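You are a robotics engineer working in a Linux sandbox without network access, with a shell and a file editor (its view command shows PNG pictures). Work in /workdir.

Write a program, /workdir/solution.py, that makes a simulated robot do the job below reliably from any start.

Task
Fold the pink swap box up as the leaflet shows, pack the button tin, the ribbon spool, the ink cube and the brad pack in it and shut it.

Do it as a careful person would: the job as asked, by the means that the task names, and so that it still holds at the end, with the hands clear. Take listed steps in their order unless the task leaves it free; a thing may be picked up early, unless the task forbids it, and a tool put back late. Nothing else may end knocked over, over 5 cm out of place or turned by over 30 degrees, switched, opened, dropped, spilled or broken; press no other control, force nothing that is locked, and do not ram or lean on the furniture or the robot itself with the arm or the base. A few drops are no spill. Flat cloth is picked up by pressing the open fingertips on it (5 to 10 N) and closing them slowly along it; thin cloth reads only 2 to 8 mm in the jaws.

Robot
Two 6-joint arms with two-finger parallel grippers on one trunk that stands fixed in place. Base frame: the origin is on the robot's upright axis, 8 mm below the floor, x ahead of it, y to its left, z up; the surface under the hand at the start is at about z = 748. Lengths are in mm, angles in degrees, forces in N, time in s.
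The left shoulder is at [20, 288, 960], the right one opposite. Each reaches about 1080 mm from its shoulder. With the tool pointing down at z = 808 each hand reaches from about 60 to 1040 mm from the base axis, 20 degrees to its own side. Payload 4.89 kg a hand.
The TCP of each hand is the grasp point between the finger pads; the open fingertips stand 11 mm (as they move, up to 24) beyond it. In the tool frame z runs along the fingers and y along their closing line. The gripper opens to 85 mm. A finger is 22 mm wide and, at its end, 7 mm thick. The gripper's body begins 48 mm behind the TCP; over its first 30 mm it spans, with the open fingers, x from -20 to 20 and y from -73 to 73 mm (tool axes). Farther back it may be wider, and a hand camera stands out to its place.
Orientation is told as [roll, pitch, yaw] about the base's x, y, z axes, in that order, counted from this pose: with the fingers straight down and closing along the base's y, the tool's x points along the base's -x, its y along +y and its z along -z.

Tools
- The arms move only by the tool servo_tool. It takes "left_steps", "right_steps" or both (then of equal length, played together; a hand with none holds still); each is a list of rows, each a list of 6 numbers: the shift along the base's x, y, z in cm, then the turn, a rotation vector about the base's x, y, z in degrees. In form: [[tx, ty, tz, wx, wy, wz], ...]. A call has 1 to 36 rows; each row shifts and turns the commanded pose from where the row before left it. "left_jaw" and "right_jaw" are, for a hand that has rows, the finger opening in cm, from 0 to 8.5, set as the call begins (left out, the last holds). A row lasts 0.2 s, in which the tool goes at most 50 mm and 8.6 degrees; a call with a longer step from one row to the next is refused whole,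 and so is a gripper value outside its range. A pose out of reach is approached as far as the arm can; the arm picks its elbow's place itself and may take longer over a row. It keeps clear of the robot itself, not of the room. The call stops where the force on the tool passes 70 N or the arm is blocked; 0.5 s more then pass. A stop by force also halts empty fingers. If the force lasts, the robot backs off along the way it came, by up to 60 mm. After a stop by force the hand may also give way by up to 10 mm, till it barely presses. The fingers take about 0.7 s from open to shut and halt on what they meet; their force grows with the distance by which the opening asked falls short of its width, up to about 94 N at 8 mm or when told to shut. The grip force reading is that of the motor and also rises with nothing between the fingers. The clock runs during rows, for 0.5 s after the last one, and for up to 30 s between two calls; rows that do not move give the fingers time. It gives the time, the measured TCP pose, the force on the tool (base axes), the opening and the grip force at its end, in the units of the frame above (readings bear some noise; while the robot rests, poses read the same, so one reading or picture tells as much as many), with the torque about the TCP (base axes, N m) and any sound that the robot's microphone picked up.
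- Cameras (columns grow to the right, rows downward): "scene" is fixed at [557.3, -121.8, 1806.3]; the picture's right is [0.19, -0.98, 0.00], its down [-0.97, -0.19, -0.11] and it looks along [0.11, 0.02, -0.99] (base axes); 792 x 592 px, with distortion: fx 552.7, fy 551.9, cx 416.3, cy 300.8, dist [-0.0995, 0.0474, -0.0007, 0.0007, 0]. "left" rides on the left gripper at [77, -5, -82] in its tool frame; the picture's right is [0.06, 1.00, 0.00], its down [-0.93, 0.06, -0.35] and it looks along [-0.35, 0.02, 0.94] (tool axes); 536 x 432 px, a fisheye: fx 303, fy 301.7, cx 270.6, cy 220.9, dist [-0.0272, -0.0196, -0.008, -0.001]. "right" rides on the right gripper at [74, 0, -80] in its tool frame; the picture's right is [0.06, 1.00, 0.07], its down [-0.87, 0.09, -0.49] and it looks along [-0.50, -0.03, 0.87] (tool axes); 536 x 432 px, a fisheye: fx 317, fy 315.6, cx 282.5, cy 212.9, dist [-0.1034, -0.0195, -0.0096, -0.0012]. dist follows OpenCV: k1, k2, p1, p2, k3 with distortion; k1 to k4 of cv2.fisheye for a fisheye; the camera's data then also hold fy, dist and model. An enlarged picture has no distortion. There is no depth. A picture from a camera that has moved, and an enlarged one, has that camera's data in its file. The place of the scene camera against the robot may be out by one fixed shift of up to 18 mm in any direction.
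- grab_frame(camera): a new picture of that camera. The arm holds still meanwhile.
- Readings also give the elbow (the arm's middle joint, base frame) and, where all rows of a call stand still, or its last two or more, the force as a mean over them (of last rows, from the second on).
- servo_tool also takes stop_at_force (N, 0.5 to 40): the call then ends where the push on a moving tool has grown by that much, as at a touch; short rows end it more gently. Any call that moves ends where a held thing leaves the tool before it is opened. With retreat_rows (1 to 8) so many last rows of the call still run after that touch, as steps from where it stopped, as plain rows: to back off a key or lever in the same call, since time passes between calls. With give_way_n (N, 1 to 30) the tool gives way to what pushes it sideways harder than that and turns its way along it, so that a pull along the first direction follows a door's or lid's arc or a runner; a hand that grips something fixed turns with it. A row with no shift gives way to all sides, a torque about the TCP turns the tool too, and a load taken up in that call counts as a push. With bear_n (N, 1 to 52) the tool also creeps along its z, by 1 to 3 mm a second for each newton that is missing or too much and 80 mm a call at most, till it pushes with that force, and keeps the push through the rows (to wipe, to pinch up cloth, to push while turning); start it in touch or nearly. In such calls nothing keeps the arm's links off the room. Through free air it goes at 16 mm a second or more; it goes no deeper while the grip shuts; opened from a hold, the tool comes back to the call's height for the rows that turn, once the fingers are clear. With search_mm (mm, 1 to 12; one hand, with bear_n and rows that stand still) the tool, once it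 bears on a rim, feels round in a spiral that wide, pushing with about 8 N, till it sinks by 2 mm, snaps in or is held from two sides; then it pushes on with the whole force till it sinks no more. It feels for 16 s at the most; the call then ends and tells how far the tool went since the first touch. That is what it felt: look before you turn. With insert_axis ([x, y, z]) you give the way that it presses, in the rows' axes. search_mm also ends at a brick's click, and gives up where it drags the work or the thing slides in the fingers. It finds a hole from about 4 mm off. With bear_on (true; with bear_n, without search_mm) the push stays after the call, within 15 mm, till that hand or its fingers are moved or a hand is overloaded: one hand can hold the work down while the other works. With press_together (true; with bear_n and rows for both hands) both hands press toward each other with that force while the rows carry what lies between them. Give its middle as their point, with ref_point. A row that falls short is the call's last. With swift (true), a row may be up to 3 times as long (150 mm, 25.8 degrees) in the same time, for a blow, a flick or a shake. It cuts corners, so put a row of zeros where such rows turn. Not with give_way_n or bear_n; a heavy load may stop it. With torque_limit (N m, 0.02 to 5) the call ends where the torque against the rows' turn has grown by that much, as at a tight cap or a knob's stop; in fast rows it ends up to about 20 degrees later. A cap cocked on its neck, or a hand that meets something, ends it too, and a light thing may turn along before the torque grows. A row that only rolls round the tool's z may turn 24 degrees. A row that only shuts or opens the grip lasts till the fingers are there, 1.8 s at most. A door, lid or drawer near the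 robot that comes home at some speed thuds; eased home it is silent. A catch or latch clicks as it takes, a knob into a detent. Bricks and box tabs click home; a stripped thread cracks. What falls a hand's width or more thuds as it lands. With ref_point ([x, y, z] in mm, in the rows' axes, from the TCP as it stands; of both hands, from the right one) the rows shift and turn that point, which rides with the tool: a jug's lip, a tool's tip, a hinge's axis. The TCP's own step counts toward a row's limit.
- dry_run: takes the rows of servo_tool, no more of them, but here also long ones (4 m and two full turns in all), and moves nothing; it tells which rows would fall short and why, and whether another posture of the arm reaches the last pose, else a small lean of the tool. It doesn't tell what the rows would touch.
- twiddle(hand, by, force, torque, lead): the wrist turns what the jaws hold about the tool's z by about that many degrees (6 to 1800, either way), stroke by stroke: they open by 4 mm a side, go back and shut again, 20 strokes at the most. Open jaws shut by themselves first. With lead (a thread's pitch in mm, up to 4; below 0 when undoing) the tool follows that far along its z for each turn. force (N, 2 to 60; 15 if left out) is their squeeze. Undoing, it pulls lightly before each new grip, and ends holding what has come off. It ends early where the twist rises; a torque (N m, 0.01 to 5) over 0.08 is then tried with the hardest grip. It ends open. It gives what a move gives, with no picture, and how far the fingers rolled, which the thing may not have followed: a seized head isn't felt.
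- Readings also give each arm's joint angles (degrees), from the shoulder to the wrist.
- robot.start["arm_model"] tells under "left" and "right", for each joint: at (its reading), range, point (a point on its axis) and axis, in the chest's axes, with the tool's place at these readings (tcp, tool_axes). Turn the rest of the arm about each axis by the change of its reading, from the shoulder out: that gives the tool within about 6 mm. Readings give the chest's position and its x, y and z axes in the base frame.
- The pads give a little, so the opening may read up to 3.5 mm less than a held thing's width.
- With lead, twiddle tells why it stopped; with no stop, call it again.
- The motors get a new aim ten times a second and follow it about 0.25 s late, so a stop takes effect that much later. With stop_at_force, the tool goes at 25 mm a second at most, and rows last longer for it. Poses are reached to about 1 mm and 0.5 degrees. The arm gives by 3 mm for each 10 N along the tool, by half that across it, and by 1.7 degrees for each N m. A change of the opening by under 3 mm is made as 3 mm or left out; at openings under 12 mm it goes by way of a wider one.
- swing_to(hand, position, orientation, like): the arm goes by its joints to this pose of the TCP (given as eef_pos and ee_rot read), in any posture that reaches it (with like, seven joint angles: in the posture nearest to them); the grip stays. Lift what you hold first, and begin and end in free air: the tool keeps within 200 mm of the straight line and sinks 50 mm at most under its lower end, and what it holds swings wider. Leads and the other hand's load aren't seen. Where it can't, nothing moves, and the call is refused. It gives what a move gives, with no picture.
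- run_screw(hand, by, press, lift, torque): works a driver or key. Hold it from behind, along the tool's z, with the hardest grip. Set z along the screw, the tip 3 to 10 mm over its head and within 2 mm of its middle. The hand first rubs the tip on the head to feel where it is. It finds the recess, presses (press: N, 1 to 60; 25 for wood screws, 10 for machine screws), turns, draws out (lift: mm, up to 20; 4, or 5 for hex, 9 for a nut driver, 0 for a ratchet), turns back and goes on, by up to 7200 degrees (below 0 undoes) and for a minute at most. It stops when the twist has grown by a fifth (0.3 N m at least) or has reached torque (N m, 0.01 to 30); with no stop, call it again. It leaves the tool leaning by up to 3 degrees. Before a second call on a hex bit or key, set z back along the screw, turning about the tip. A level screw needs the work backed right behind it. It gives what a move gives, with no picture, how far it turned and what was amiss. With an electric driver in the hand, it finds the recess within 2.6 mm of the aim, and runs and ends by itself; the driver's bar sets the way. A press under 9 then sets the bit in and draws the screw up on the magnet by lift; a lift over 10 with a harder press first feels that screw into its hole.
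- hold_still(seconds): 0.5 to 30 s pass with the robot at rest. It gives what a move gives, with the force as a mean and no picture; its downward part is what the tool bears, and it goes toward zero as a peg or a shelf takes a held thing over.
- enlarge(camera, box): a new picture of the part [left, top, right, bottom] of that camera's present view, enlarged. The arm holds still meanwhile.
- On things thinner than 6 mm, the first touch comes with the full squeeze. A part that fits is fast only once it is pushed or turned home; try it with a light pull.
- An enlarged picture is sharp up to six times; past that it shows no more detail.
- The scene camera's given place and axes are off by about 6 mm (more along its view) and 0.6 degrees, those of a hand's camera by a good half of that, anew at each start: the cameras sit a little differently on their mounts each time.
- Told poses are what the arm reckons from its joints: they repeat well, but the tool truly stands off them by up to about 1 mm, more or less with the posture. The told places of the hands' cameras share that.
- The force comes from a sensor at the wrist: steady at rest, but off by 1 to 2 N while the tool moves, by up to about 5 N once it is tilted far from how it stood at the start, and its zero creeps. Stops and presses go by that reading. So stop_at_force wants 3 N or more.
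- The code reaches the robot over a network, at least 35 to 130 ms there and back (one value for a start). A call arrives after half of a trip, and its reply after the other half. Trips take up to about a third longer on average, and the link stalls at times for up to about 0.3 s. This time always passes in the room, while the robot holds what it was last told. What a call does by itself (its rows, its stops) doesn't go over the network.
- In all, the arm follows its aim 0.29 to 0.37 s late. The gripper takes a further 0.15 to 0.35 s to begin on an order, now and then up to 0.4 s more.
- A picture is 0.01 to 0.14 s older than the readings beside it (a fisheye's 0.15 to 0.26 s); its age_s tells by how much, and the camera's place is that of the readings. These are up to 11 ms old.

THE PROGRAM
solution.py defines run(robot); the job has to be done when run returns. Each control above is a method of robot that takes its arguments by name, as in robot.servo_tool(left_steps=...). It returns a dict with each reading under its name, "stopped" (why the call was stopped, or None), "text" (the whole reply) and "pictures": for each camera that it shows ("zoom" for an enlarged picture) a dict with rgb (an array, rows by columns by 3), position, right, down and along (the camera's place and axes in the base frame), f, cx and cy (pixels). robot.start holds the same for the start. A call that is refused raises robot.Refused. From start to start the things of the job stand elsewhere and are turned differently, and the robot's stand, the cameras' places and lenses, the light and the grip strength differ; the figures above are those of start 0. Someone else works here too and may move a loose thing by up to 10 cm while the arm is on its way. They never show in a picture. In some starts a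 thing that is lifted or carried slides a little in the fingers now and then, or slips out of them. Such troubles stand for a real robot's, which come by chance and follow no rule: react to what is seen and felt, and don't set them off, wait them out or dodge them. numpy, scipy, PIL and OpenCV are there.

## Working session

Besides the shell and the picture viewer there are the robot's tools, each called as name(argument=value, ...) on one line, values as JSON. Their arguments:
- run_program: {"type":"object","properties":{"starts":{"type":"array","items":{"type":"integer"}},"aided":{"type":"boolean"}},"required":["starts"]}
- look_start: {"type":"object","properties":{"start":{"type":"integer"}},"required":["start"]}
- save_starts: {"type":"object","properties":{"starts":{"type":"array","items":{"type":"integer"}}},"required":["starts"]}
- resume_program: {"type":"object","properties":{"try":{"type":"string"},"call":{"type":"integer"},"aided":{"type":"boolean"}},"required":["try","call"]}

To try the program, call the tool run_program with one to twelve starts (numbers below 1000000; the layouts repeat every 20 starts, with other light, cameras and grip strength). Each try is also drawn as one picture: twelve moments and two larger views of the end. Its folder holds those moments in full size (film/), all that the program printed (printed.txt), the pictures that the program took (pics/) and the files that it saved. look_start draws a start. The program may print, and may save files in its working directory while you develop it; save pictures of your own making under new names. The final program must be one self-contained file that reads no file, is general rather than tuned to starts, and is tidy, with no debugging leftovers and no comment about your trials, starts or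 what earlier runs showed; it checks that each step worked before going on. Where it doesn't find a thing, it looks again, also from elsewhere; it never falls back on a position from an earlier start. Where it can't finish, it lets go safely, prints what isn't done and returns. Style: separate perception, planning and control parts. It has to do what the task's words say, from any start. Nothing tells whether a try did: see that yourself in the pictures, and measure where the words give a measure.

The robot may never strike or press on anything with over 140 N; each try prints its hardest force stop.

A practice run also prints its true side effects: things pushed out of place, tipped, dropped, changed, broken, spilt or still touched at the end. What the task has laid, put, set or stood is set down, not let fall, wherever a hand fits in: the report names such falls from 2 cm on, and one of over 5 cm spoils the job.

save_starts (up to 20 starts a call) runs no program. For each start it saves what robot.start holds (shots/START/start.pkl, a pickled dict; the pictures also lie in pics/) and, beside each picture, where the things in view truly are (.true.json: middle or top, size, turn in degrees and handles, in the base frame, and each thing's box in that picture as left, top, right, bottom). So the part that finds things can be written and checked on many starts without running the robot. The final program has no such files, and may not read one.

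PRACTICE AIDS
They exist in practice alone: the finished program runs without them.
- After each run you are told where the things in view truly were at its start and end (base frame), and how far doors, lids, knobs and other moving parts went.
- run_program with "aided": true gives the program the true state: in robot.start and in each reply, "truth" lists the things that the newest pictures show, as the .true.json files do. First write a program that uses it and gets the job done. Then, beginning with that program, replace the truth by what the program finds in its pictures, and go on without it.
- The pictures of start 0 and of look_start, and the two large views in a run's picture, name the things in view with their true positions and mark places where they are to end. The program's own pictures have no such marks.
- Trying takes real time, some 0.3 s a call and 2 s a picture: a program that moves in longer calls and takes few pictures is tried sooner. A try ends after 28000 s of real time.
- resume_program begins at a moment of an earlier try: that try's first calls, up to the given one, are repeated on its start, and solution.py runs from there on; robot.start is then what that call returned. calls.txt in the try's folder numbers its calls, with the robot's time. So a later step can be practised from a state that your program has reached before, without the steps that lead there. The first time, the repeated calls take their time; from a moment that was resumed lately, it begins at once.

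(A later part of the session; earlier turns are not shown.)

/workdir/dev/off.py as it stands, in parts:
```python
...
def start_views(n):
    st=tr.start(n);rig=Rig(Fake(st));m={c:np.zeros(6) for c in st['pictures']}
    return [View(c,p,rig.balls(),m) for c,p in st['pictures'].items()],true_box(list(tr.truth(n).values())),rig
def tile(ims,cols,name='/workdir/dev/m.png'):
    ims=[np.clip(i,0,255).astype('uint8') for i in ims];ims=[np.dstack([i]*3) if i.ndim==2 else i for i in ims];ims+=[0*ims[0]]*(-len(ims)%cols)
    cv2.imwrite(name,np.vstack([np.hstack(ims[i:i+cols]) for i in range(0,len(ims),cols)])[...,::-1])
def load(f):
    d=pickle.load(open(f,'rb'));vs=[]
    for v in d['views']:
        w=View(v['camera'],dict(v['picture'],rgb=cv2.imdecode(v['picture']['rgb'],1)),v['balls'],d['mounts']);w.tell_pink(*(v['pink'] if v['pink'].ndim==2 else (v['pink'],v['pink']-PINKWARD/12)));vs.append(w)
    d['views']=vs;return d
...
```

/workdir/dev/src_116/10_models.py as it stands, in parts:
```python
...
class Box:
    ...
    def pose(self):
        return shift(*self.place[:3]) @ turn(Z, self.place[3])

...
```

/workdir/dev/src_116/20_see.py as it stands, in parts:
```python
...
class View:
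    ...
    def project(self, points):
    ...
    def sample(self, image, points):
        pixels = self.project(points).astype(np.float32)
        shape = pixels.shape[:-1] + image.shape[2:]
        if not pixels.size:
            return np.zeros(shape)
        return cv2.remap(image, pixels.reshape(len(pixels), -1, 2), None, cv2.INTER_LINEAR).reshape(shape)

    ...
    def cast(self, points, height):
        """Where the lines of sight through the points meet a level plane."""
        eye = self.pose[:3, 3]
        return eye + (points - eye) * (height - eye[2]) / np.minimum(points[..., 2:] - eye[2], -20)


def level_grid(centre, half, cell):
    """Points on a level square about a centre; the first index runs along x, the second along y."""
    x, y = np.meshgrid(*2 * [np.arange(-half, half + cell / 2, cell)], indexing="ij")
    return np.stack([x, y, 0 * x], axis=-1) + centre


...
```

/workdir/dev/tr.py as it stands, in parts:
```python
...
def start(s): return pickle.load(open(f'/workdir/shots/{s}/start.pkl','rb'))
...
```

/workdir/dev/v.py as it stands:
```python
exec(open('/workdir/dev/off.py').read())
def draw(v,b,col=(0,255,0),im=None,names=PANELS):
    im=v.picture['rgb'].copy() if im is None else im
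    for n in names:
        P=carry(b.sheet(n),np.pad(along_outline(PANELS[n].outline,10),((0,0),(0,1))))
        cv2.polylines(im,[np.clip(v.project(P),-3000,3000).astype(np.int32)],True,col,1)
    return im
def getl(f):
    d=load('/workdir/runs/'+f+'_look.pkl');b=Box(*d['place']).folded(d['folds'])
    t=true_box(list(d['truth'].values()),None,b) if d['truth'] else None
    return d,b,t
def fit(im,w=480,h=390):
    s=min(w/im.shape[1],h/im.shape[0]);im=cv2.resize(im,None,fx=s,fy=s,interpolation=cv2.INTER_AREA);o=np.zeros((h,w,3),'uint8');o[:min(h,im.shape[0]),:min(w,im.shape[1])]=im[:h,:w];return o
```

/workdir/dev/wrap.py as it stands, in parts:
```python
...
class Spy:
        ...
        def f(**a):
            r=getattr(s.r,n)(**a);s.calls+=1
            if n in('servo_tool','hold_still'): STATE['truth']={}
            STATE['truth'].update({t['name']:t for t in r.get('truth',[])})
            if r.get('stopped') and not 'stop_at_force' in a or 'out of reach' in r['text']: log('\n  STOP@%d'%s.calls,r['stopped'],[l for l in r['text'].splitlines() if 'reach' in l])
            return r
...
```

```bash
cd /workdir && python3 - <<'E'
import pickle,numpy as np
np.set_printoptions(precision=2,suppress=True)
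R=pickle.load(open('/tmp/cast.pkl','rb'))
r=[x for x in R if x[1]!='scene']
P,Tb,tin,m,med,mean=(np.array([x[k] for x in r]) for k in range(2,8))
a=tin-P-(-0.27,-0.12);dev=np.linalg.norm(a,axis=1);seen=set()
for k in np.argsort(-np.maximum(dev,np.linalg.norm(m-Tb,axis=1))):
    key=r[k][0].split('/')[1]+r[k][1]
    if key in seen: continue
    seen.add(key);print(r[k][0][5:-9],r[k][1],'tin',a[k],'table',m[k]-Tb[k],'Tb',Tb[k],'mean',mean[k])
    if len(seen)>22: break
E
```

```text
074_start47/028 right tin [ 0.42 -0.02] table [-0.01  0.11] Tb [ 0.24 -0.45] mean [ 0.2  -0.31]
096_start109/031 right tin [0.35 0.08] table [0.01 0.12] Tb [ 0.07 -0.51] mean [ 0.07 -0.24]
088_start102/036 right tin [0.27 0.02] table [-0.06  0.04] Tb [ 0.17 -0.32] mean [ 0.09 -0.26]
118_start442/030 right tin [0.15 0.13] table [0.14 0.13] Tb [ 0.16 -0.35] mean [ 0.27 -0.16]
100_start309/007 right tin [ 0.02 -0.1 ] table [ 0.  -0.2] Tb [ 0.12 -0.38] mean [ 0.14 -0.27]
104_start309/007 right tin [ 0.02 -0.1 ] table [ 0.   -0.19] Tb [ 0.12 -0.38] mean [ 0.14 -0.27]
109_start309/008 right tin [ 0.02 -0.09] table [ 0.01 -0.19] Tb [ 0.11 -0.38] mean [ 0.14 -0.27]
096_start104/030 right tin [-0.12 -0.02] table [-0.12  0.11] Tb [ 0.28 -0.57] mean [ 0.18 -0.28]
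079_start83/032 right tin [0.1  0.01] table [0.05 0.15] Tb [ 0.03 -0.43] mean [ 0.09 -0.23]
088_start104/022 right tin [-0.12 -0.03] table [-0.12  0.1 ] Tb [ 0.28 -0.57] mean [ 0.14 -0.34]
088_start100/022 right tin [-0.08  0.02] table [-0.07 -0.13] Tb [ 0.17 -0.56] mean [ 0.08 -0.47]
100_start302/025 right tin [-0.13 -0.02] table [-0.09 -0.03] Tb [ 0.18 -0.52] mean [ 0.18 -0.34]
079_start84/022 right tin [-0.03 -0.08] table [-0.07 -0.12] Tb [ 0.17 -0.34] mean [ 0.09 -0.34]
104_start303/024 right tin [ 0.02 -0.03] table [ 0.03 -0.11] Tb [ 0.11 -0.36] mean [ 0.13 -0.34]
096_start112/023 right tin [-0.01 -0.01] table [-0.05 -0.11] Tb [ 0.12 -0.35] mean [ 0.09 -0.33]
100_start303/024 right tin [ 0.02 -0.03] table [ 0.03 -0.11] Tb [ 0.11 -0.36] mean [ 0.13 -0.34]
104_start304/022 right tin [-0.12  0.  ] table [-0.08  0.01] Tb [ 0.34 -0.21] mean [ 0.21 -0.16]
079_start80/024 right tin [-0.1   0.03] table [-0.09  0.07] Tb [ 0.29 -0.19] mean [ 0.2  -0.06]
104_start300/029 right tin [-0.  0.] table [0.01 0.11] Tb [ 0.2  -0.41] mean [ 0.23 -0.18]
071_start53/030 right tin [-0.09  0.01] table [-0.1   0.05] Tb [ 0.34 -0.25] mean [ 0.2  -0.18]
096_start118/027 right tin [-0.09  0.07] table [-0.09  0.06] Tb [ 0.17 -0.42] mean [ 0.13 -0.16]
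100_start300/026 right tin [ 0. -0.] table [0.01 0.11] Tb [ 0.2  -0.41] mean [ 0.23 -0.19]
et/212_left left tin [ 0.05 -0.01] table [ 0.01 -0.11] Tb [ 0.16 -0.49] mean [ 0.19 -0.29]
```

```bash
cd /workdir && python3 - <<'E'
exec(open('dev/v.py').read())
import glob
from PIL import Image
F=sorted(glob.glob('runs/117_start442/pics/*_right.png'));print(len(F))
F=[F[k] for k in np.linspace(0,len(F)-11,12).astype(int)]
tile([fit(np.array(Image.open(f).convert('RGB')),320,258) for f in F],4);print([f[-13:-10] for f in F])
E
```

```text
25
['000', '028', '055', '082', '118', '133', '148', '163', '199', '225', '248', '327']
```

View /workdir/dev/m.png

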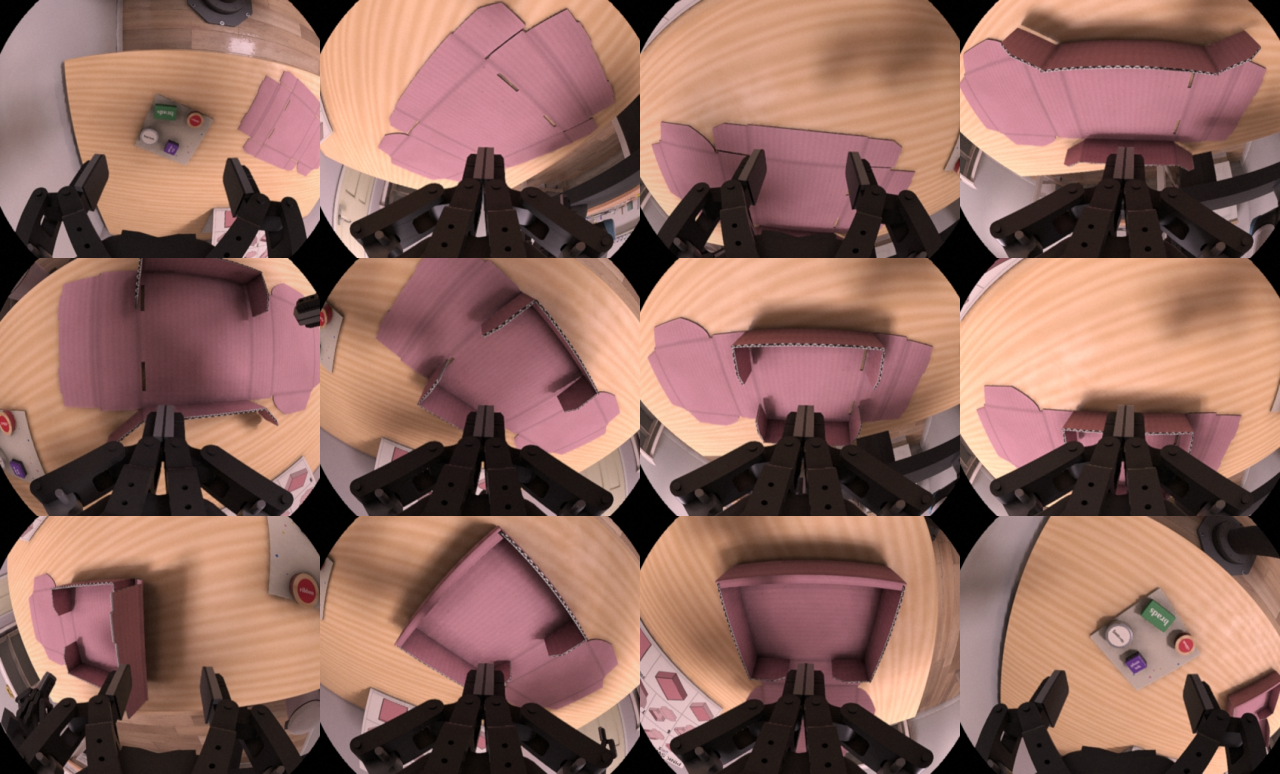

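```bash
cd /workdir && grep -o "gl [0-9.!]* [0-9.]*" runs/118_start442/log.txt | tr '\n' ';'; echo; cat runs/11[0-8]_start*/log.txt runs/10[4-9]_start*/log.txt 2>/dev/null | grep -o "gl [0-9.!]* [0-9.]*" | awk '{print $3}' | sort -n | awk '{a[NR]=$1} END{print NR, a[1],a[2],a[3],a[5],a[10],a[20],a[int(NR/2)]}'; python3 - <<'E'
import pickle,numpy as np
np.set_printoptions(precision=2,suppress=True)
R=pickle.load(open('/tmp/cast.pkl','rb'))
r=[x for x in R if x[1]!='scene']
P,Tb,tin,m,med,mean=(np.array([x[k] for x in r]) for k in range(2,8))
a=tin-P-(-0.27,-0.12);ok=a[:,0]<0.22
A=np.c_[m-Tb,np.ones(len(a))][ok];W=np.linalg.lstsq(A,a[ok],rcond=None)[0];print(W,(a[ok]).std(0),(a[ok]-A@W).std(0))
for k in (0,0.3,0.5,0.6,0.7,1):
    e=a[ok]-k*(m-Tb)[ok];print(k,e.std(0),np.percentile(np.linalg.norm(e,axis=1),[50,90,99,100]))
E
sed -n 1,261p src/21_seebox.py | grep -n "pinkness\|def "
```

```text
gl 0.4 0.86;gl 1.4 0.80;gl 1.3 0.74;gl 0.7 0.88;gl 1.0 0.90;gl 0.4 0.91;gl 1.2 0.86;gl 0.5 0.91;gl 0.7 0.83;gl 0.6 0.87;gl 0.9 0.79;gl 0.9 0.87;
513 0.54 0.55 0.56 0.60 0.64 0.70 0.90
[[ 0.94  0.2 ]
 [-0.06  0.46]
 [-0.    0.01]] [0.05 0.04] [0.03 0.03]
0 [0.05 0.04] [0.04 0.09 0.2  0.2 ]
0.3 [0.04 0.03] [0.04 0.07 0.14 0.14]
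0.5 [0.03 0.03] [0.03 0.07 0.1  0.13]
0.6 [0.03 0.03] [0.03 0.07 0.11 0.14]
0.7 [0.03 0.03] [0.04 0.07 0.11 0.14]
1 [0.03 0.04] [0.04 0.09 0.13 0.16]
12:def panel_rim(name, stride=8.0):
28:def family(names):
34:def first_hit(sheets, eye, points):
45:def rim_marks(sheets, eye):
63:def visible_marks(box, view, names):
74:def edge_offsets(view, marks, reach):
79:    profile = view.sample(view.pinkness, probes).mean(axis=1)
90:    def __init__(self, box, views, folds=(), names=PANELS, height=0.05, mounts=()):
100:    def apply(self, values):
105:    def misses(self, values, matches):
115:    def step(self, reach):
134:    def run(self, reaches=(8, 5, 3, 3)):
140:def agreement(box, views, names=PANELS):
147:def unclaimed(box, view, names):
154:def rim_scores(box, sheets, view, probe):
165:        fall = view.sample(view.pinkness, inner) - view.sample(view.pinkness, outer)
170:def cover_scores(box, sheets, view, shrink=4):
172:    def outlines(name, sheet):
177:    def filled(polygons):
183:    gain = ((2 * view.pinkness - 1) * view.clear)[::shrink, ::shrink]
190:def scan_folds(box, views, ranges):
206:def lid_fold(box, views):
210:    def likeness(fold):
212:        prints = [(view.sample(view.pinkness, points) - 0.5) * view.shows(points) for view in views]
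218:def search_box(box, views, half, yaws, cell=4.0):
241:def track_box(box, views, scans=(), settled=()):
```

```bash
cd /workdir && sed -n 215,345p runs/117_start449/calls.txt | awk '{d=$2-p; p=$2; printf "%s:%s(%.1f) ", $1, substr($4,1,4), d}'; echo; ls runs/117_start449/pics | grep png | tr '\n' ' ' | cut -c1-3000; cat rs.sh; cat dev/res.py; sed -n '/^def wing_routes/,/^def flap_routes/p' src/30_routes.py; sed -n '/^class Arm/,$p' src/10_models.py
```

```text
215:serv(377.3) 216:serv(1.3) 217:serv(1.4) 218:serv(1.1) 219:serv(1.1) 220:serv(1.7) 221:serv(1.1) 222:serv(2.7) 223:serv(5.5) 224:hold(2.6) 225:serv(2.9) 226:serv(1.5) 227:serv(2.3) 228:enla(0.0) 229:enla(0.1) 230:enla(0.1) 231:serv(13.5) 232:grab(0.1) 233:grab(0.1) 234:serv(2.3) 235:serv(2.2) 236:serv(2.9) 237:serv(1.9) 238:serv(1.3) 239:serv(1.7) 240:serv(1.3) 241:serv(1.3) 242:serv(1.3) 243:serv(1.3) 244:serv(1.1) 245:hold(4.6) 246:serv(1.8) 247:serv(1.5) 248:serv(2.2) 249:enla(0.0) 250:enla(0.1) 251:serv(4.9) 252:serv(3.7) 253:serv(2.1) 254:serv(0.9) 255:serv(0.9) 256:serv(0.9) 257:serv(0.9) 258:serv(1.0) 259:serv(0.9) 260:serv(0.9) 261:serv(0.9) 262:serv(0.9) 263:serv(0.9) 264:serv(1.7) 265:serv(1.1) 266:serv(1.8) 267:serv(1.7) 268:serv(1.5) 269:serv(1.5) 270:serv(1.3) 271:serv(0.9) 272:serv(0.9) 273:serv(0.9) 274:serv(0.9) 275:serv(0.9) 276:serv(0.9) 277:serv(0.9) 278:serv(0.9) 279:serv(0.9) 280:serv(0.9) 281:serv(1.3) 282:serv(1.5) 283:serv(0.9) 284:serv(3.1) 285:enla(0.0) 286:enla(0.1) 287:enla(0.1) 288:serv(14.0) 289:grab(0.1) 290:grab(0.1) 291:serv(2.3) 292:serv(1.3) 293:serv(2.1) 294:serv(1.9) 295:serv(1.3) 296:serv(1.9) 297:serv(1.3) 298:serv(1.3) 299:serv(1.3) 300:serv(1.1) 301:hold(4.6) 302:serv(1.5) 303:serv(1.5) 304:serv(1.9) 305:enla(0.0) 306:enla(0.1) 307:serv(2.3) 308:serv(3.5) 309:serv(2.1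) 310:serv(0.9) 311:serv(0.9) 312:serv(0.9) 313:serv(0.9) 314:serv(0.9) 315:serv(0.9) 316:serv(0.9) 317:serv(0.9) 318:serv(0.9) 319:serv(0.8) 320:serv(1.8) 321:serv(1.1) 322:serv(1.1) 323:serv(1.1) 324:serv(1.5) 325:serv(1.5) 326:serv(1.3) 327:serv(0.9) 328:serv(0.9) 329:serv(0.9) 330:serv(0.9) 331:serv(0.9) 332:serv(0.9) 333:serv(0.9) 334:serv(0.9) 335:serv(0.9) 336:serv(0.9) 337:serv(1.3) 338:serv(1.5) 339:serv(0.9) 340:serv(3.1) 341:enla(0.0) 342:enla(0.1) 343:enla(0.1) 344:serv(13.9) 345:grab(0.1) 
000_left.png 000_right.png 000_scene.png 002_zoom.png 003_zoom.png 004_zoom.png 012_zoom.png 013_zoom.png 014_zoom.png 016_left.png 019_left.png 021_scene.png 022_left.png 023_right.png 026_zoom.png 027_zoom.png 028_zoom.png 031_left.png 032_right.png 052_zoom.png 053_zoom.png 054_zoom.png 056_left.png 057_right.png 066_zoom.png 067_zoom.png 068_zoom.png 071_left.png 072_right.png 092_zoom.png 093_zoom.png 094_zoom.png 097_left.png 098_right.png 110_zoom.png 111_zoom.png 112_zoom.png 115_left.png 116_right.png 127_zoom.png 128_zoom.png 129_zoom.png 131_left.png 132_right.png 142_zoom.png 143_zoom.png 144_zoom.png 147_left.png 148_right.png 157_zoom.png 158_zoom.png 159_zoom.png 162_left.png 163_right.png 173_zoom.png 174_zoom.png 175_zoom.png 177_left.png 178_right.png 187_zoom.png 188_zoom.png 189_zoom.png 191_left.png 192_right.png 208_zoom.png 209_zoom.png 210_zoom.png 212_left.png 213_right.png 232_zoom.png 233_zoom.png 234_zoom.png 236_left.png 237_right.png 244_zoom.png 245_zoom.png 246_zoom.png 249_left.png 250_right.png 266_zoom.png 267_zoom.png 268_zoom.png 271_left.png 272_right.png 289_zoom.png 290_zoom.png 327_zoom.png 328_zoom.png 329_zoom.png 331_left.png 332_right.png 348_zoom.png 349_zoom.png 386_zoom.png 387_zoom.png 388_zoom.png 390_left.png 391_right.png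 407_zoom.png 408_zoom.png 444_zoom.png 445_zoom.png 446_zoom.png 448_left.png 449_right.png 465_zoom.png 466_zoom.png 502_zoom.png 503_zoom.png 504_zoom.png 507_left.png 508_right.png 523_zoom.png 524_zoom.png 560_zoom.png 561_zoom.png 562_zoom.png 564_left.png 565_right.png 581_zoom.png 582_zoom.png 618_zoom.png 619_zoom.png 620_zoom.png 
#!/bin/bash
# rs.sh statefile FIX < main
cd /workdir; ./mk.sh dev ${2:-0}; echo "SAVED='$(base64 -w0 runs/$1.pkl)'" >> solution.py; cat dev/res.py - >> solution.py; python3 -m py_compile solution.py
import base64
def resume(robot):
    S=pickle.loads(base64.b64decode(SAVED));patch_start(robot)
    robot.start['pictures']={c:dict(p,rgb=np.zeros(p['rgb'],'uint8')) for c,p in S['first'].items()}
    job=STATE['job']=Job(Spy(robot));b=job.bench;e=b.eyes;STATE['step']=S['step']
    e.mounts.update(S['mounts']);e.colours={c:p if p.ndim==2 else np.array([p,p-PINKWARD/12]) for c,p in S['pinks'].items()};e.first_poses=S['poses'];b.box=Box(*S['place']).folded(S['folds']);b.leaflet=S['leaflet'];b.items={i[0]:Item(*i) for i in S['items']}
    b.board=S['outlines'][-1][0];job.planner.furnish(b.box,b.leaflet,b.board,S['ground']);job.unsure=[];b.settled=S.get('settled',set(TRAY) if S['step']>10 else set());job.sides=S.get('sides',SIDES)
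    job.todo=list(job.steps())[S['step']:];return job
def verbose(keys):
    def after(s,r,*a):
        b=STATE['job'].box;t=tbox(b);log('\n   c%d'%s.robot.calls,*['%s%s F%s g%.0f/%.0f'%(h[0],carry(inverse(b.pose)@s.pose(h),(0,0,fingertip(s.gap(h)))).round().astype(int),(b.pose[:3,:3].T@s.force(h)).round().astype(int),s.gap(h),s.now[h+'_grasp_force']) for h in a[0]],t and show(t,keys).split(']')[1],s.heard,end='')
    spy(Rig,'play',after)
def run(robot):
    try: main(resume(robot))
    except Exception:
        import traceback;log(traceback.format_exc()[-700:])
def fine(name,pics=True):
    def after(s,r,*a):
        b=STATE['job'].box;tr=STATE['truth'].get('pink swap box '+name);t=tbox(b)
        log('\n   c%d'%s.robot.calls,*['%s%s aim%s rot%s F%s g%.1f'%(h[0],carry(inverse(b.pose)@s.pose(h),(0,0,fingertip(s.gap(h)))),b.pose[:3,:3].T@(s.aims[h]-s.pose(h))[:3,3],difference(s.aims[h],s.pose(h))[1],(b.pose[:3,:3].T@s.force(h)),s.gap(h)) for h in a[0]],tr and tr['now'],t and t.place,end='')
        if pics and max(s.pose(h)[2,3] for h in HANDS)<b.place[2]+40: [snap(s.robot,h,'%s%02d'%(h[0],s.robot.calls)) for h in HANDS]
    spy(Rig,'play',after)
def wing_routes(box, name):
    """Sweep a wing of the upright lid round, near its top, where that pries least at the lid's pinch."""
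    hinge, bend = above(box.hinge(name), 28), 169
    for lean in (55, 65, 75):
        facing = bearing_of(hinge) @ tilt(lean) @ ACROSS
        start, *first = sweep(hinge, facing, 34, [-40, *steps(8, 72, 13)])
        back = sweep(hinge, facing, 34, steps(bend - 20, 70, 25))
        yield {"near": Leg([behind(start, 90), start], 0.0),
               "break": Leg(first, 0.0),
               "bend": Leg(sweep(hinge, facing, 34, steps(84, bend, 13)), 0.0),
               "leave": Leg(back + [behind(back[-1], 110)], 0.0, dwell=0.5)}


def twisted(pose, pinch, wing, twist):
    """A pose turned along with a lid that twists in its pinch under the push on a wing."""
    return pinch @ turn(Z, np.sign(PANELS[wing].hinge[0]) * twist) @ inverse(pinch) @ pose


def flap_routes(box, pose):
class Arm:
    """Kinematics of one six-joint arm in its elbow-up posture; the right mirrors the left."""

    UPPER, FORE, OFFSET, WRIST, TOOL, TRUNK = 425.0, 392.0, 133.7, 100.0, 242.0, 190.0

    def __init__(self, hand, start):
        model = start["arm_model"][hand]
        self.shoulder = np.add(start["chest position"], model["point"][0])
        self.limits = np.delete(np.array(model["range"]), 2, axis=0)
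        self.mirror = np.array([1.0, 1.0 if hand == "left" else -1.0, 1.0])

    def solve(self, poses):
        """Joint angles, the spare reach and the links' places for an array of poses."""
        poses = np.asarray(poses)
        along, camera = poses[..., :3, 2] * self.mirror, poses[..., :3, 0] * self.mirror
        wrist = (poses[..., :3, 3] - self.shoulder) * self.mirror - self.TOOL * along
        radius = np.maximum(np.hypot(wrist[..., 0], wrist[..., 1]), self.OFFSET)
        swing = -atan2(wrist[..., 1], wrist[..., 0]) - np.degrees(np.arcsin(self.OFFSET / radius))
        ahead = np.stack([cos(swing), -sin(swing), 0 * swing], axis=-1)
        across = np.cross(Z, ahead)
        link = unit(np.cross(along, across))
        knee = wrist - self.WRIST * link
        out, up = (knee * ahead).sum(-1), knee[..., 2]
        span = np.hypot(out, up)
        bend = (span ** 2 - self.UPPER ** 2 - self.FORE ** 2) / (2 * self.UPPER * self.FORE)
        bend = np.degrees(np.arccos(np.clip(bend, -1, 1)))
        rise = atan2(out, up) - atan2(self.FORE * sin(bend), self.UPPER + self.FORE * cos(bend))
        nod = rise + bend + atan2(link[..., 2], (link * ahead).sum(-1))
        wag = np.degrees(np.arccos(np.clip(-(along * across).sum(-1), -1, 1)))
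        roll = atan2((np.cross(link, camera) * along).sum(-1), -(link * camera).sum(-1))
        spare = np.minimum(self.UPPER + self.FORE - span, radius - self.TRUNK)
        elbow = self.UPPER * (sin(rise)[..., None] * ahead + cos(rise)[..., None] * Z)
        joints = np.stack([swing, rise, bend, nod, wag, roll], axis=-1)
        return joints, spare, (elbow, knee, link, across)

    def orientation(self, joints):
        swing, rise, bend, nod, wag, roll = joints
        pose = (turn(Z, -swing) @ turn(Y, rise + bend - nod) @ turn(X, wag - 90) @ turn(Z, roll)
                @ DOWN)
        flip = np.diag([*self.mirror, 1.0])
        return flip @ pose @ flip

    def ease(self, poses):
        """The least margin (mm or degrees) to the arm's limits along a path; below 0 it fails."""
        joints, spare, _ = self.solve(poses)
        margin = np.minimum(joints - self.limits[:, 0], self.limits[:, 1] - joints).min(axis=-1) - 4
        margin = np.minimum(margin, 72 - np.abs(joints[..., 4] - 90))
        margin = np.minimum(margin, spare - 8).min(axis=-1)
        leap = np.abs(np.diff(joints, axis=-2, prepend=joints[..., :1, :])).max(axis=(-1, -2))
        return np.where(leap > 150, np.minimum(margin, -50.0), margin)

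    def balls(self, poses, gap):
        """Centres and radii of the balls that stand for the whole arm at each pose."""
        poses = np.asarray(poses)
        elbow, knee, link, across = self.solve(poses)[2]
        end = knee + self.OFFSET * across
        links = [(knee + d * link, 42) for d in (50, 0, -25)]
        links += [(knee + d * across, 42) for d in (60, 110, 155)]
        links += [(end + (elbow - end) * k / 7 - 7 * across, 44 + 3 * k) for k in range(1, 8)]
        links += [(elbow * k / 4 - 138 * across, 70) for k in range(5)]
        centres = np.stack([centre for centre, _ in links], axis=-2) * self.mirror + self.shoulder
        own = gripper_balls(gap)
        hand = np.einsum("...ij,kj->...ki", poses[..., :3, :3], own[:, :3]) + poses[..., None, :3, 3]
        return (np.concatenate([hand, centres], axis=-2),
                np.concatenate([own[:, 3], [radius for _, radius in links]]))

    def glide(self, start, end, count):
        """A straight way on which the tool turns the way round that the joints allow."""
        first, last = self.solve([start, end])[0]
        return [shift(*(start + k * (end - start))[:3, 3]) @ self.orientation(first + k * (last - first))
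                for k in np.arange(1, count + 1) / count]
```

View /workdir/runs/117_start449/film.png

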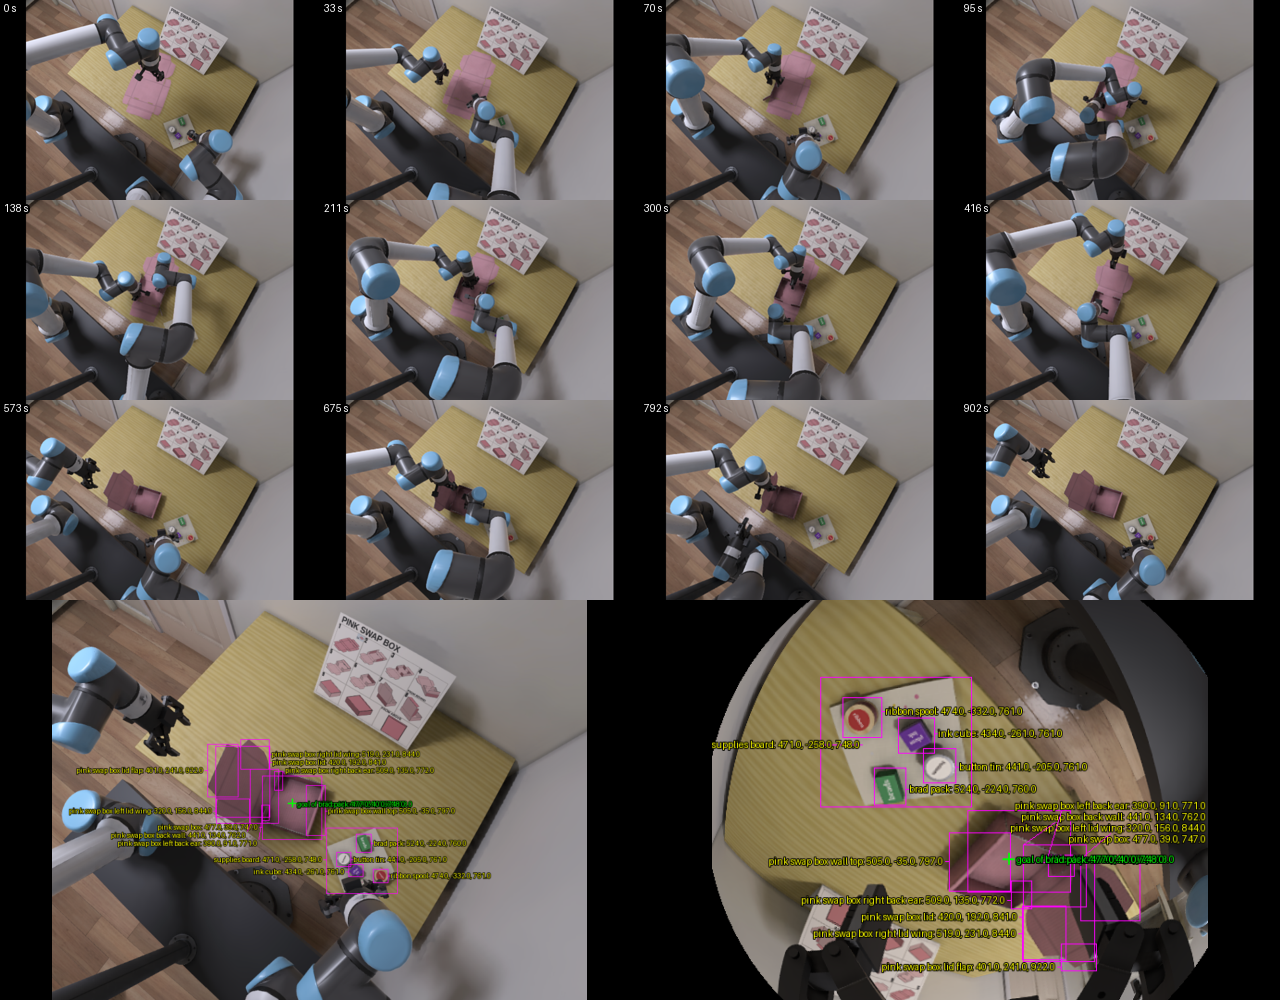

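```bash
cd /workdir && cat > solution.py <<'E'
def run(robot):
    print(robot.start["text"])
    for r in ([-9,0,0],[0,0,-9],[0,9,0],[0,-9,0],[9,0,0],[0,0,9]):
        print(r, robot.dry_run(right_steps=[[*[x/9 for x in r],0,0,0]]*9)["text"][:420])
E
```

```text
(no output)
```

resume_program(try="117_start449", call=252, aided=true)

```text
start 449: the program ran to its end; ended at 454 s after 6 calls; force stops 0; side effects: swap lid is still touched; swap flap is still touched; picture: runs/119_start449/film.png
truly, at the start (base frame, mm): pink swap box middle [544.0, 93.0, 747.0], turned -70.0 degrees; button tin middle [441.0, -205.0, 761.0], turned 14.0 degrees; pink swap box inside top [545.0, 94.0, 748.0], turned -70.0 degrees; ribbon spool middle [474.0, -332.0, 761.0], turned 78.0 degrees; ink cube middle [434.0, -261.0, 761.0], turned -11.0 degrees; brad pack middle [524.0, -224.0, 760.0], turned -120.0 degrees; supplies board middle [471.0, -258.0, 748.0], turned -120.0 degrees; pink swap box right side middle [583.0, -17.0, 747.0], turned to 0.0 degrees (shut 90.0, open 0.0); pink swap box back wall middle [644.0, 129.0, 747.0], turned to -0.0 degrees (shut 90.0, open 0.0); pink swap box front wall middle [443.0, 57.0, 747.0], turned to -0.0 degrees (shut 90.0, open 0.0); pink swap box right back ear middle [683.0, 19.0, 747.0], turned to 0.0 degrees (shut 90.0, open 0.0); pink swap box right front ear middle [482.0, -53.0, 747.0], turned to -0.0 degrees (shut 90.0, open 0.0); pink swap box wall top middle [417.0, 47.0, 747.0], turned to -0.0 degrees (shut 90.0, open 0.0); pink swap box left side middle [505.0, 203.0, 747.0], turned to 0.0 degrees (shut 90.0, open 0.0); pink swap box inner wall middle [390.0, 38.0, 747.0], turned to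 -0.0 degrees (shut 90.0, open 0.0); pink swap box left back ear middle [605.0, 238.0, 747.0], turned to 0.0 degrees (shut 90.0, open 0.0)
truly, at the end (base frame, mm): pink swap box middle [472.0, 35.0, 747.0], turned 19.0 degrees; button tin middle [441.0, -205.0, 761.0], turned 14.0 degrees; pink swap box inside top [472.0, 37.0, 748.0], turned 19.0 degrees; ribbon spool middle [474.0, -332.0, 761.0], turned 78.0 degrees; ink cube middle [434.0, -261.0, 761.0], turned -11.0 degrees; brad pack middle [524.0, -224.0, 760.0], turned -120.0 degrees; pink swap box lid flap middle [436.0, 139.0, 962.0], turned to 0.2 degrees (shut 90.0, open 0.0); pink swap box lid middle [436.0, 139.0, 865.0], turned to 33.7 degrees (shut 90.0, open 0.0); pink swap box right lid wing middle [536.0, 174.0, 868.0], turned to 0.0 degrees (shut 90.0, open 0.0); pink swap box left lid wing middle [336.0, 104.0, 868.0], turned to 0.1 degrees (shut 90.0, open 0.0); pink swap box back wall middle [441.0, 126.0, 768.0], turned to 56.0 degrees (shut 90.0, open 0.0); pink swap box right back ear middle [506.0, 131.0, 772.0], turned to 88.3 degrees (shut 90.0, open 0.0); pink swap box left back ear middle [387.0, 89.0, 771.0], turned to 88.2 degrees (shut 90.0, open 0.0); pink swap box right side middle [559.0, 66.0, 772.0], turned to 90.1 degrees (shut 90.0, open 0.0); pink swap box left side middle [386.0, 5.0, 772.0], turned to 91.0 degrees (shut 90.0, open 0.0); pink swap box wall top middle [498.0, -39.0, 797.0], turned to 90.7 degrees (shut 90.0, open 0.0)
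truly, parts that move: pink swap box right side turns from 90 (shut) to 0 (open) degrees: 0 at the start, 0 to 158.4 on the way, 90.1 at the end; pink swap box back wall turns from 90 (shut) to 0 (open) degrees: -0 at the start, -0.2 to 85.4 on the way, 56 at the end; pink swap box front wall turns from 90 (shut) to 0 (open) degrees: -0 at the start, -0 to 90.5 on the way, 89.4 at the end; pink swap box right back ear turns from 90 (shut) to 0 (open) degrees: 0 at the start, -70.4 to 151.7 on the way, 88.3 at the end; pink swap box right front ear turns from 90 (shut) to 0 (open) degrees: -0 at the start, -70.5 to 146.2 on the way, 89.6 at the end; pink swap box wall top turns from 90 (shut) to 0 (open) degrees: -0 at the start, -0 to 98.7 on the way, 90.7 at the end; pink swap box left side turns from 90 (shut) to 0 (open) degrees: 0 at the start, 0 to 159.5 on the way, 91 at the end; pink swap box inner wall turns from 90 (shut) to 0 (open) degrees: -0 at the start, -0 to 118.6 on the way, 88.4 at the end
t: 453.8
left_eef_pos: [437.4, 139.8, 944.3]
left_ee_rot: [-0.2, 0.0, 19.3]
left_ft_force: [0.6, 0.2, -0.9]
left_ft_torque: [-0.01, 0.04, -0.02]
left_opening: 2.8
left_grasp_force: 30.9
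left_joint angles: [20.0, 1.6, 0.0, 118.8, 120.5, 89.8, 39.3]
left_elbow: [68.8, 408.8, 1385.2]
right_eef_pos: [223.4, 80.9, 943.8]
right_ee_rot: [72.0, -8.7, -69.3]
right_ft_force: [2.3, -0.6, -1.2]
right_ft_torque: [0.03, -0.06, 0.28]
right_opening: 0.0
right_grasp_force: 28.9
right_joint angles: [79.4, 34.7, 0.0, 128.3, 219.2, 146.8, 110.2]
right_elbow: [98.1, -181.0, 1310.0]
right hand out of reach, approached as far as the arm can: row 15 (row 15: the arm would meet the robot's body; short by 17.0 mm and 9.0 degrees)
right joints allow a turn about the tool's z of: [60.0, -280.0]
chest position: [-0.0, 0.1, 960.1]
chest axes: [[1.0, 0.0, 0.0], [0.0, 1.0, 0.0], [0.0, 0.0, 1.0]]
[-9, 0, 0] right hand would fall short: row 1, 2, 3, 4, 5, 6, 7, 8, 9 (row 1: the arm would meet the robot's body; short by 10.0 mm and 0.0 degrees; no clear posture reaches the last pose from here; it does with the tool turned by [-3.0, 25.0, 17.0] degrees about the base axes)
[0, 0, -9] right hand would fall short: row 7, 8, 9 (row 7: the arm would meet the robot's body; short by 7.0 mm and 0.0 degrees; no clear posture reaches the last pose from here; it does with the tool turned by [-5.0, 14.0, -2.0] degrees about the base axes)
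[0, 9, 0] every row is in reach
[0, -9, 0] right hand would fall short: row 1, 2, 3, 4, 5, 6, 7, 8, 9 (row 1: the arm would meet the robot's body; short by 9.0 mm and 0.0 degrees; another posture of the arm reaches the last pose)
[9, 0, 0] every row is in reach
[0, 0, 9] every row is in reach
```

```bash
cd /workdir && ./mk.sh && python3 - <<'E'
exec(open('dev/v.py').read())
np.set_printoptions(precision=0,suppress=True)
ims=[];sc=[]
for n in range(20):
    vs,t,rig=start_views(n);v=[v for v in vs if v.camera=='scene'][0]
    sc.append((n,v,v.project(np.array([0,0,800.]))));print(n,v.pose[:3,3],sc[-1][2],t.place[2].round())
good=sorted(sc,key=lambda s:-min(s[2][0],792-s[2][0],s[2][1],592-s[2][1]))[:4]
for n,v,_ in good:
    g=level_grid(np.array([50,0,797.]),330,1.0);im=v.sample(v.rgb,g).astype('uint8').copy()
    for x in range(-200,400,100): cv2.line(im,(0,x+280),(660,x+280),(255,255,0),1);cv2.putText(im,str(x),(2,x+278),0,.4,(255,255,0))
    cv2.line(im,(330,0),(330,660),(255,255,0),1)
    ims.append(im[100:560])
tile(ims,2);print([g[0] for g in good])
E
sed -n '/^def gripper_balls/,/^class Arm/p' src/10_models.py; grep -n "BALLS" src/10_models.py
```

```text
0 [ 557. -122. 1806.] [288. 658.] 748.0
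1 [ 466.  -90. 1830.] [399. 648.] 735.0
2 [ 376.  -80. 1767.] [332. 753.] 749.0
3 [ 487. -190. 1761.] [153. 438.] 749.0
4 [ 496. -293. 1754.] [ 86. 393.] 733.0
5 [ 306. -226. 1780.] [192. 602.] 749.0
6 [ 583. -420. 1716.] [-31. 352.] 738.0
7 [ 490. -164. 1777.] [259. 804.] 730.0
8 [ 570. -456. 1773.] [ -9. 318.] 749.0
9 [ 416. -226. 1774.] [183. 405.] 745.0
10 [ 461. -247. 1724.] [139. 567.] 730.0
11 [  52. -162. 2101.] [291. 641.] 740.0
12 [ 475. -390. 1732.] [-36. 530.] 741.0
13 [ 469.   66. 1816.] [490. 582.] 750.0
14 [ 238. -411. 1773.] [165. 469.] 749.0
15 [ 517. -282. 1804.] [148. 426.] 737.0
16 [ 147.    6. 2122.] [432. 643.] 744.0
17 [ 691.   60. 1783.] [ 39. 553.] 730.0
18 [ 679.  -84. 1753.] [ 36. 832.] 732.0
19 [ 200. -292. 2029.] [157. 677.] 737.0
[9, 3, 15, 14]
def gripper_balls(gap):
    """Balls (x, y, z, radius) in the tool frame that stand for the gripper and the last link."""
    tip = fingertip(gap)
    finger = [(gap / 2 + 2, tip - 11, 11), (gap / 2 + 3, tip - 28, 11), (gap / 2 + 17, tip - 54, 20),
              (42 + gap / 8, -58, 22)]
    balls = [(0, side * y, z, radius) for y, z, radius in finger for side in (-1, 1)]
    balls += [(78, 0, -92, 26), (45, 0, -100, 20), (-45, 0, -92, 22)]
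    balls += [(0, 0, z, 42) for z in (-85, -120, -160, -200, -240, -270)]
    return np.array(balls, float)


class Arm:
129:FINGER_BALLS, HAND_BALLS = 6, 13
```

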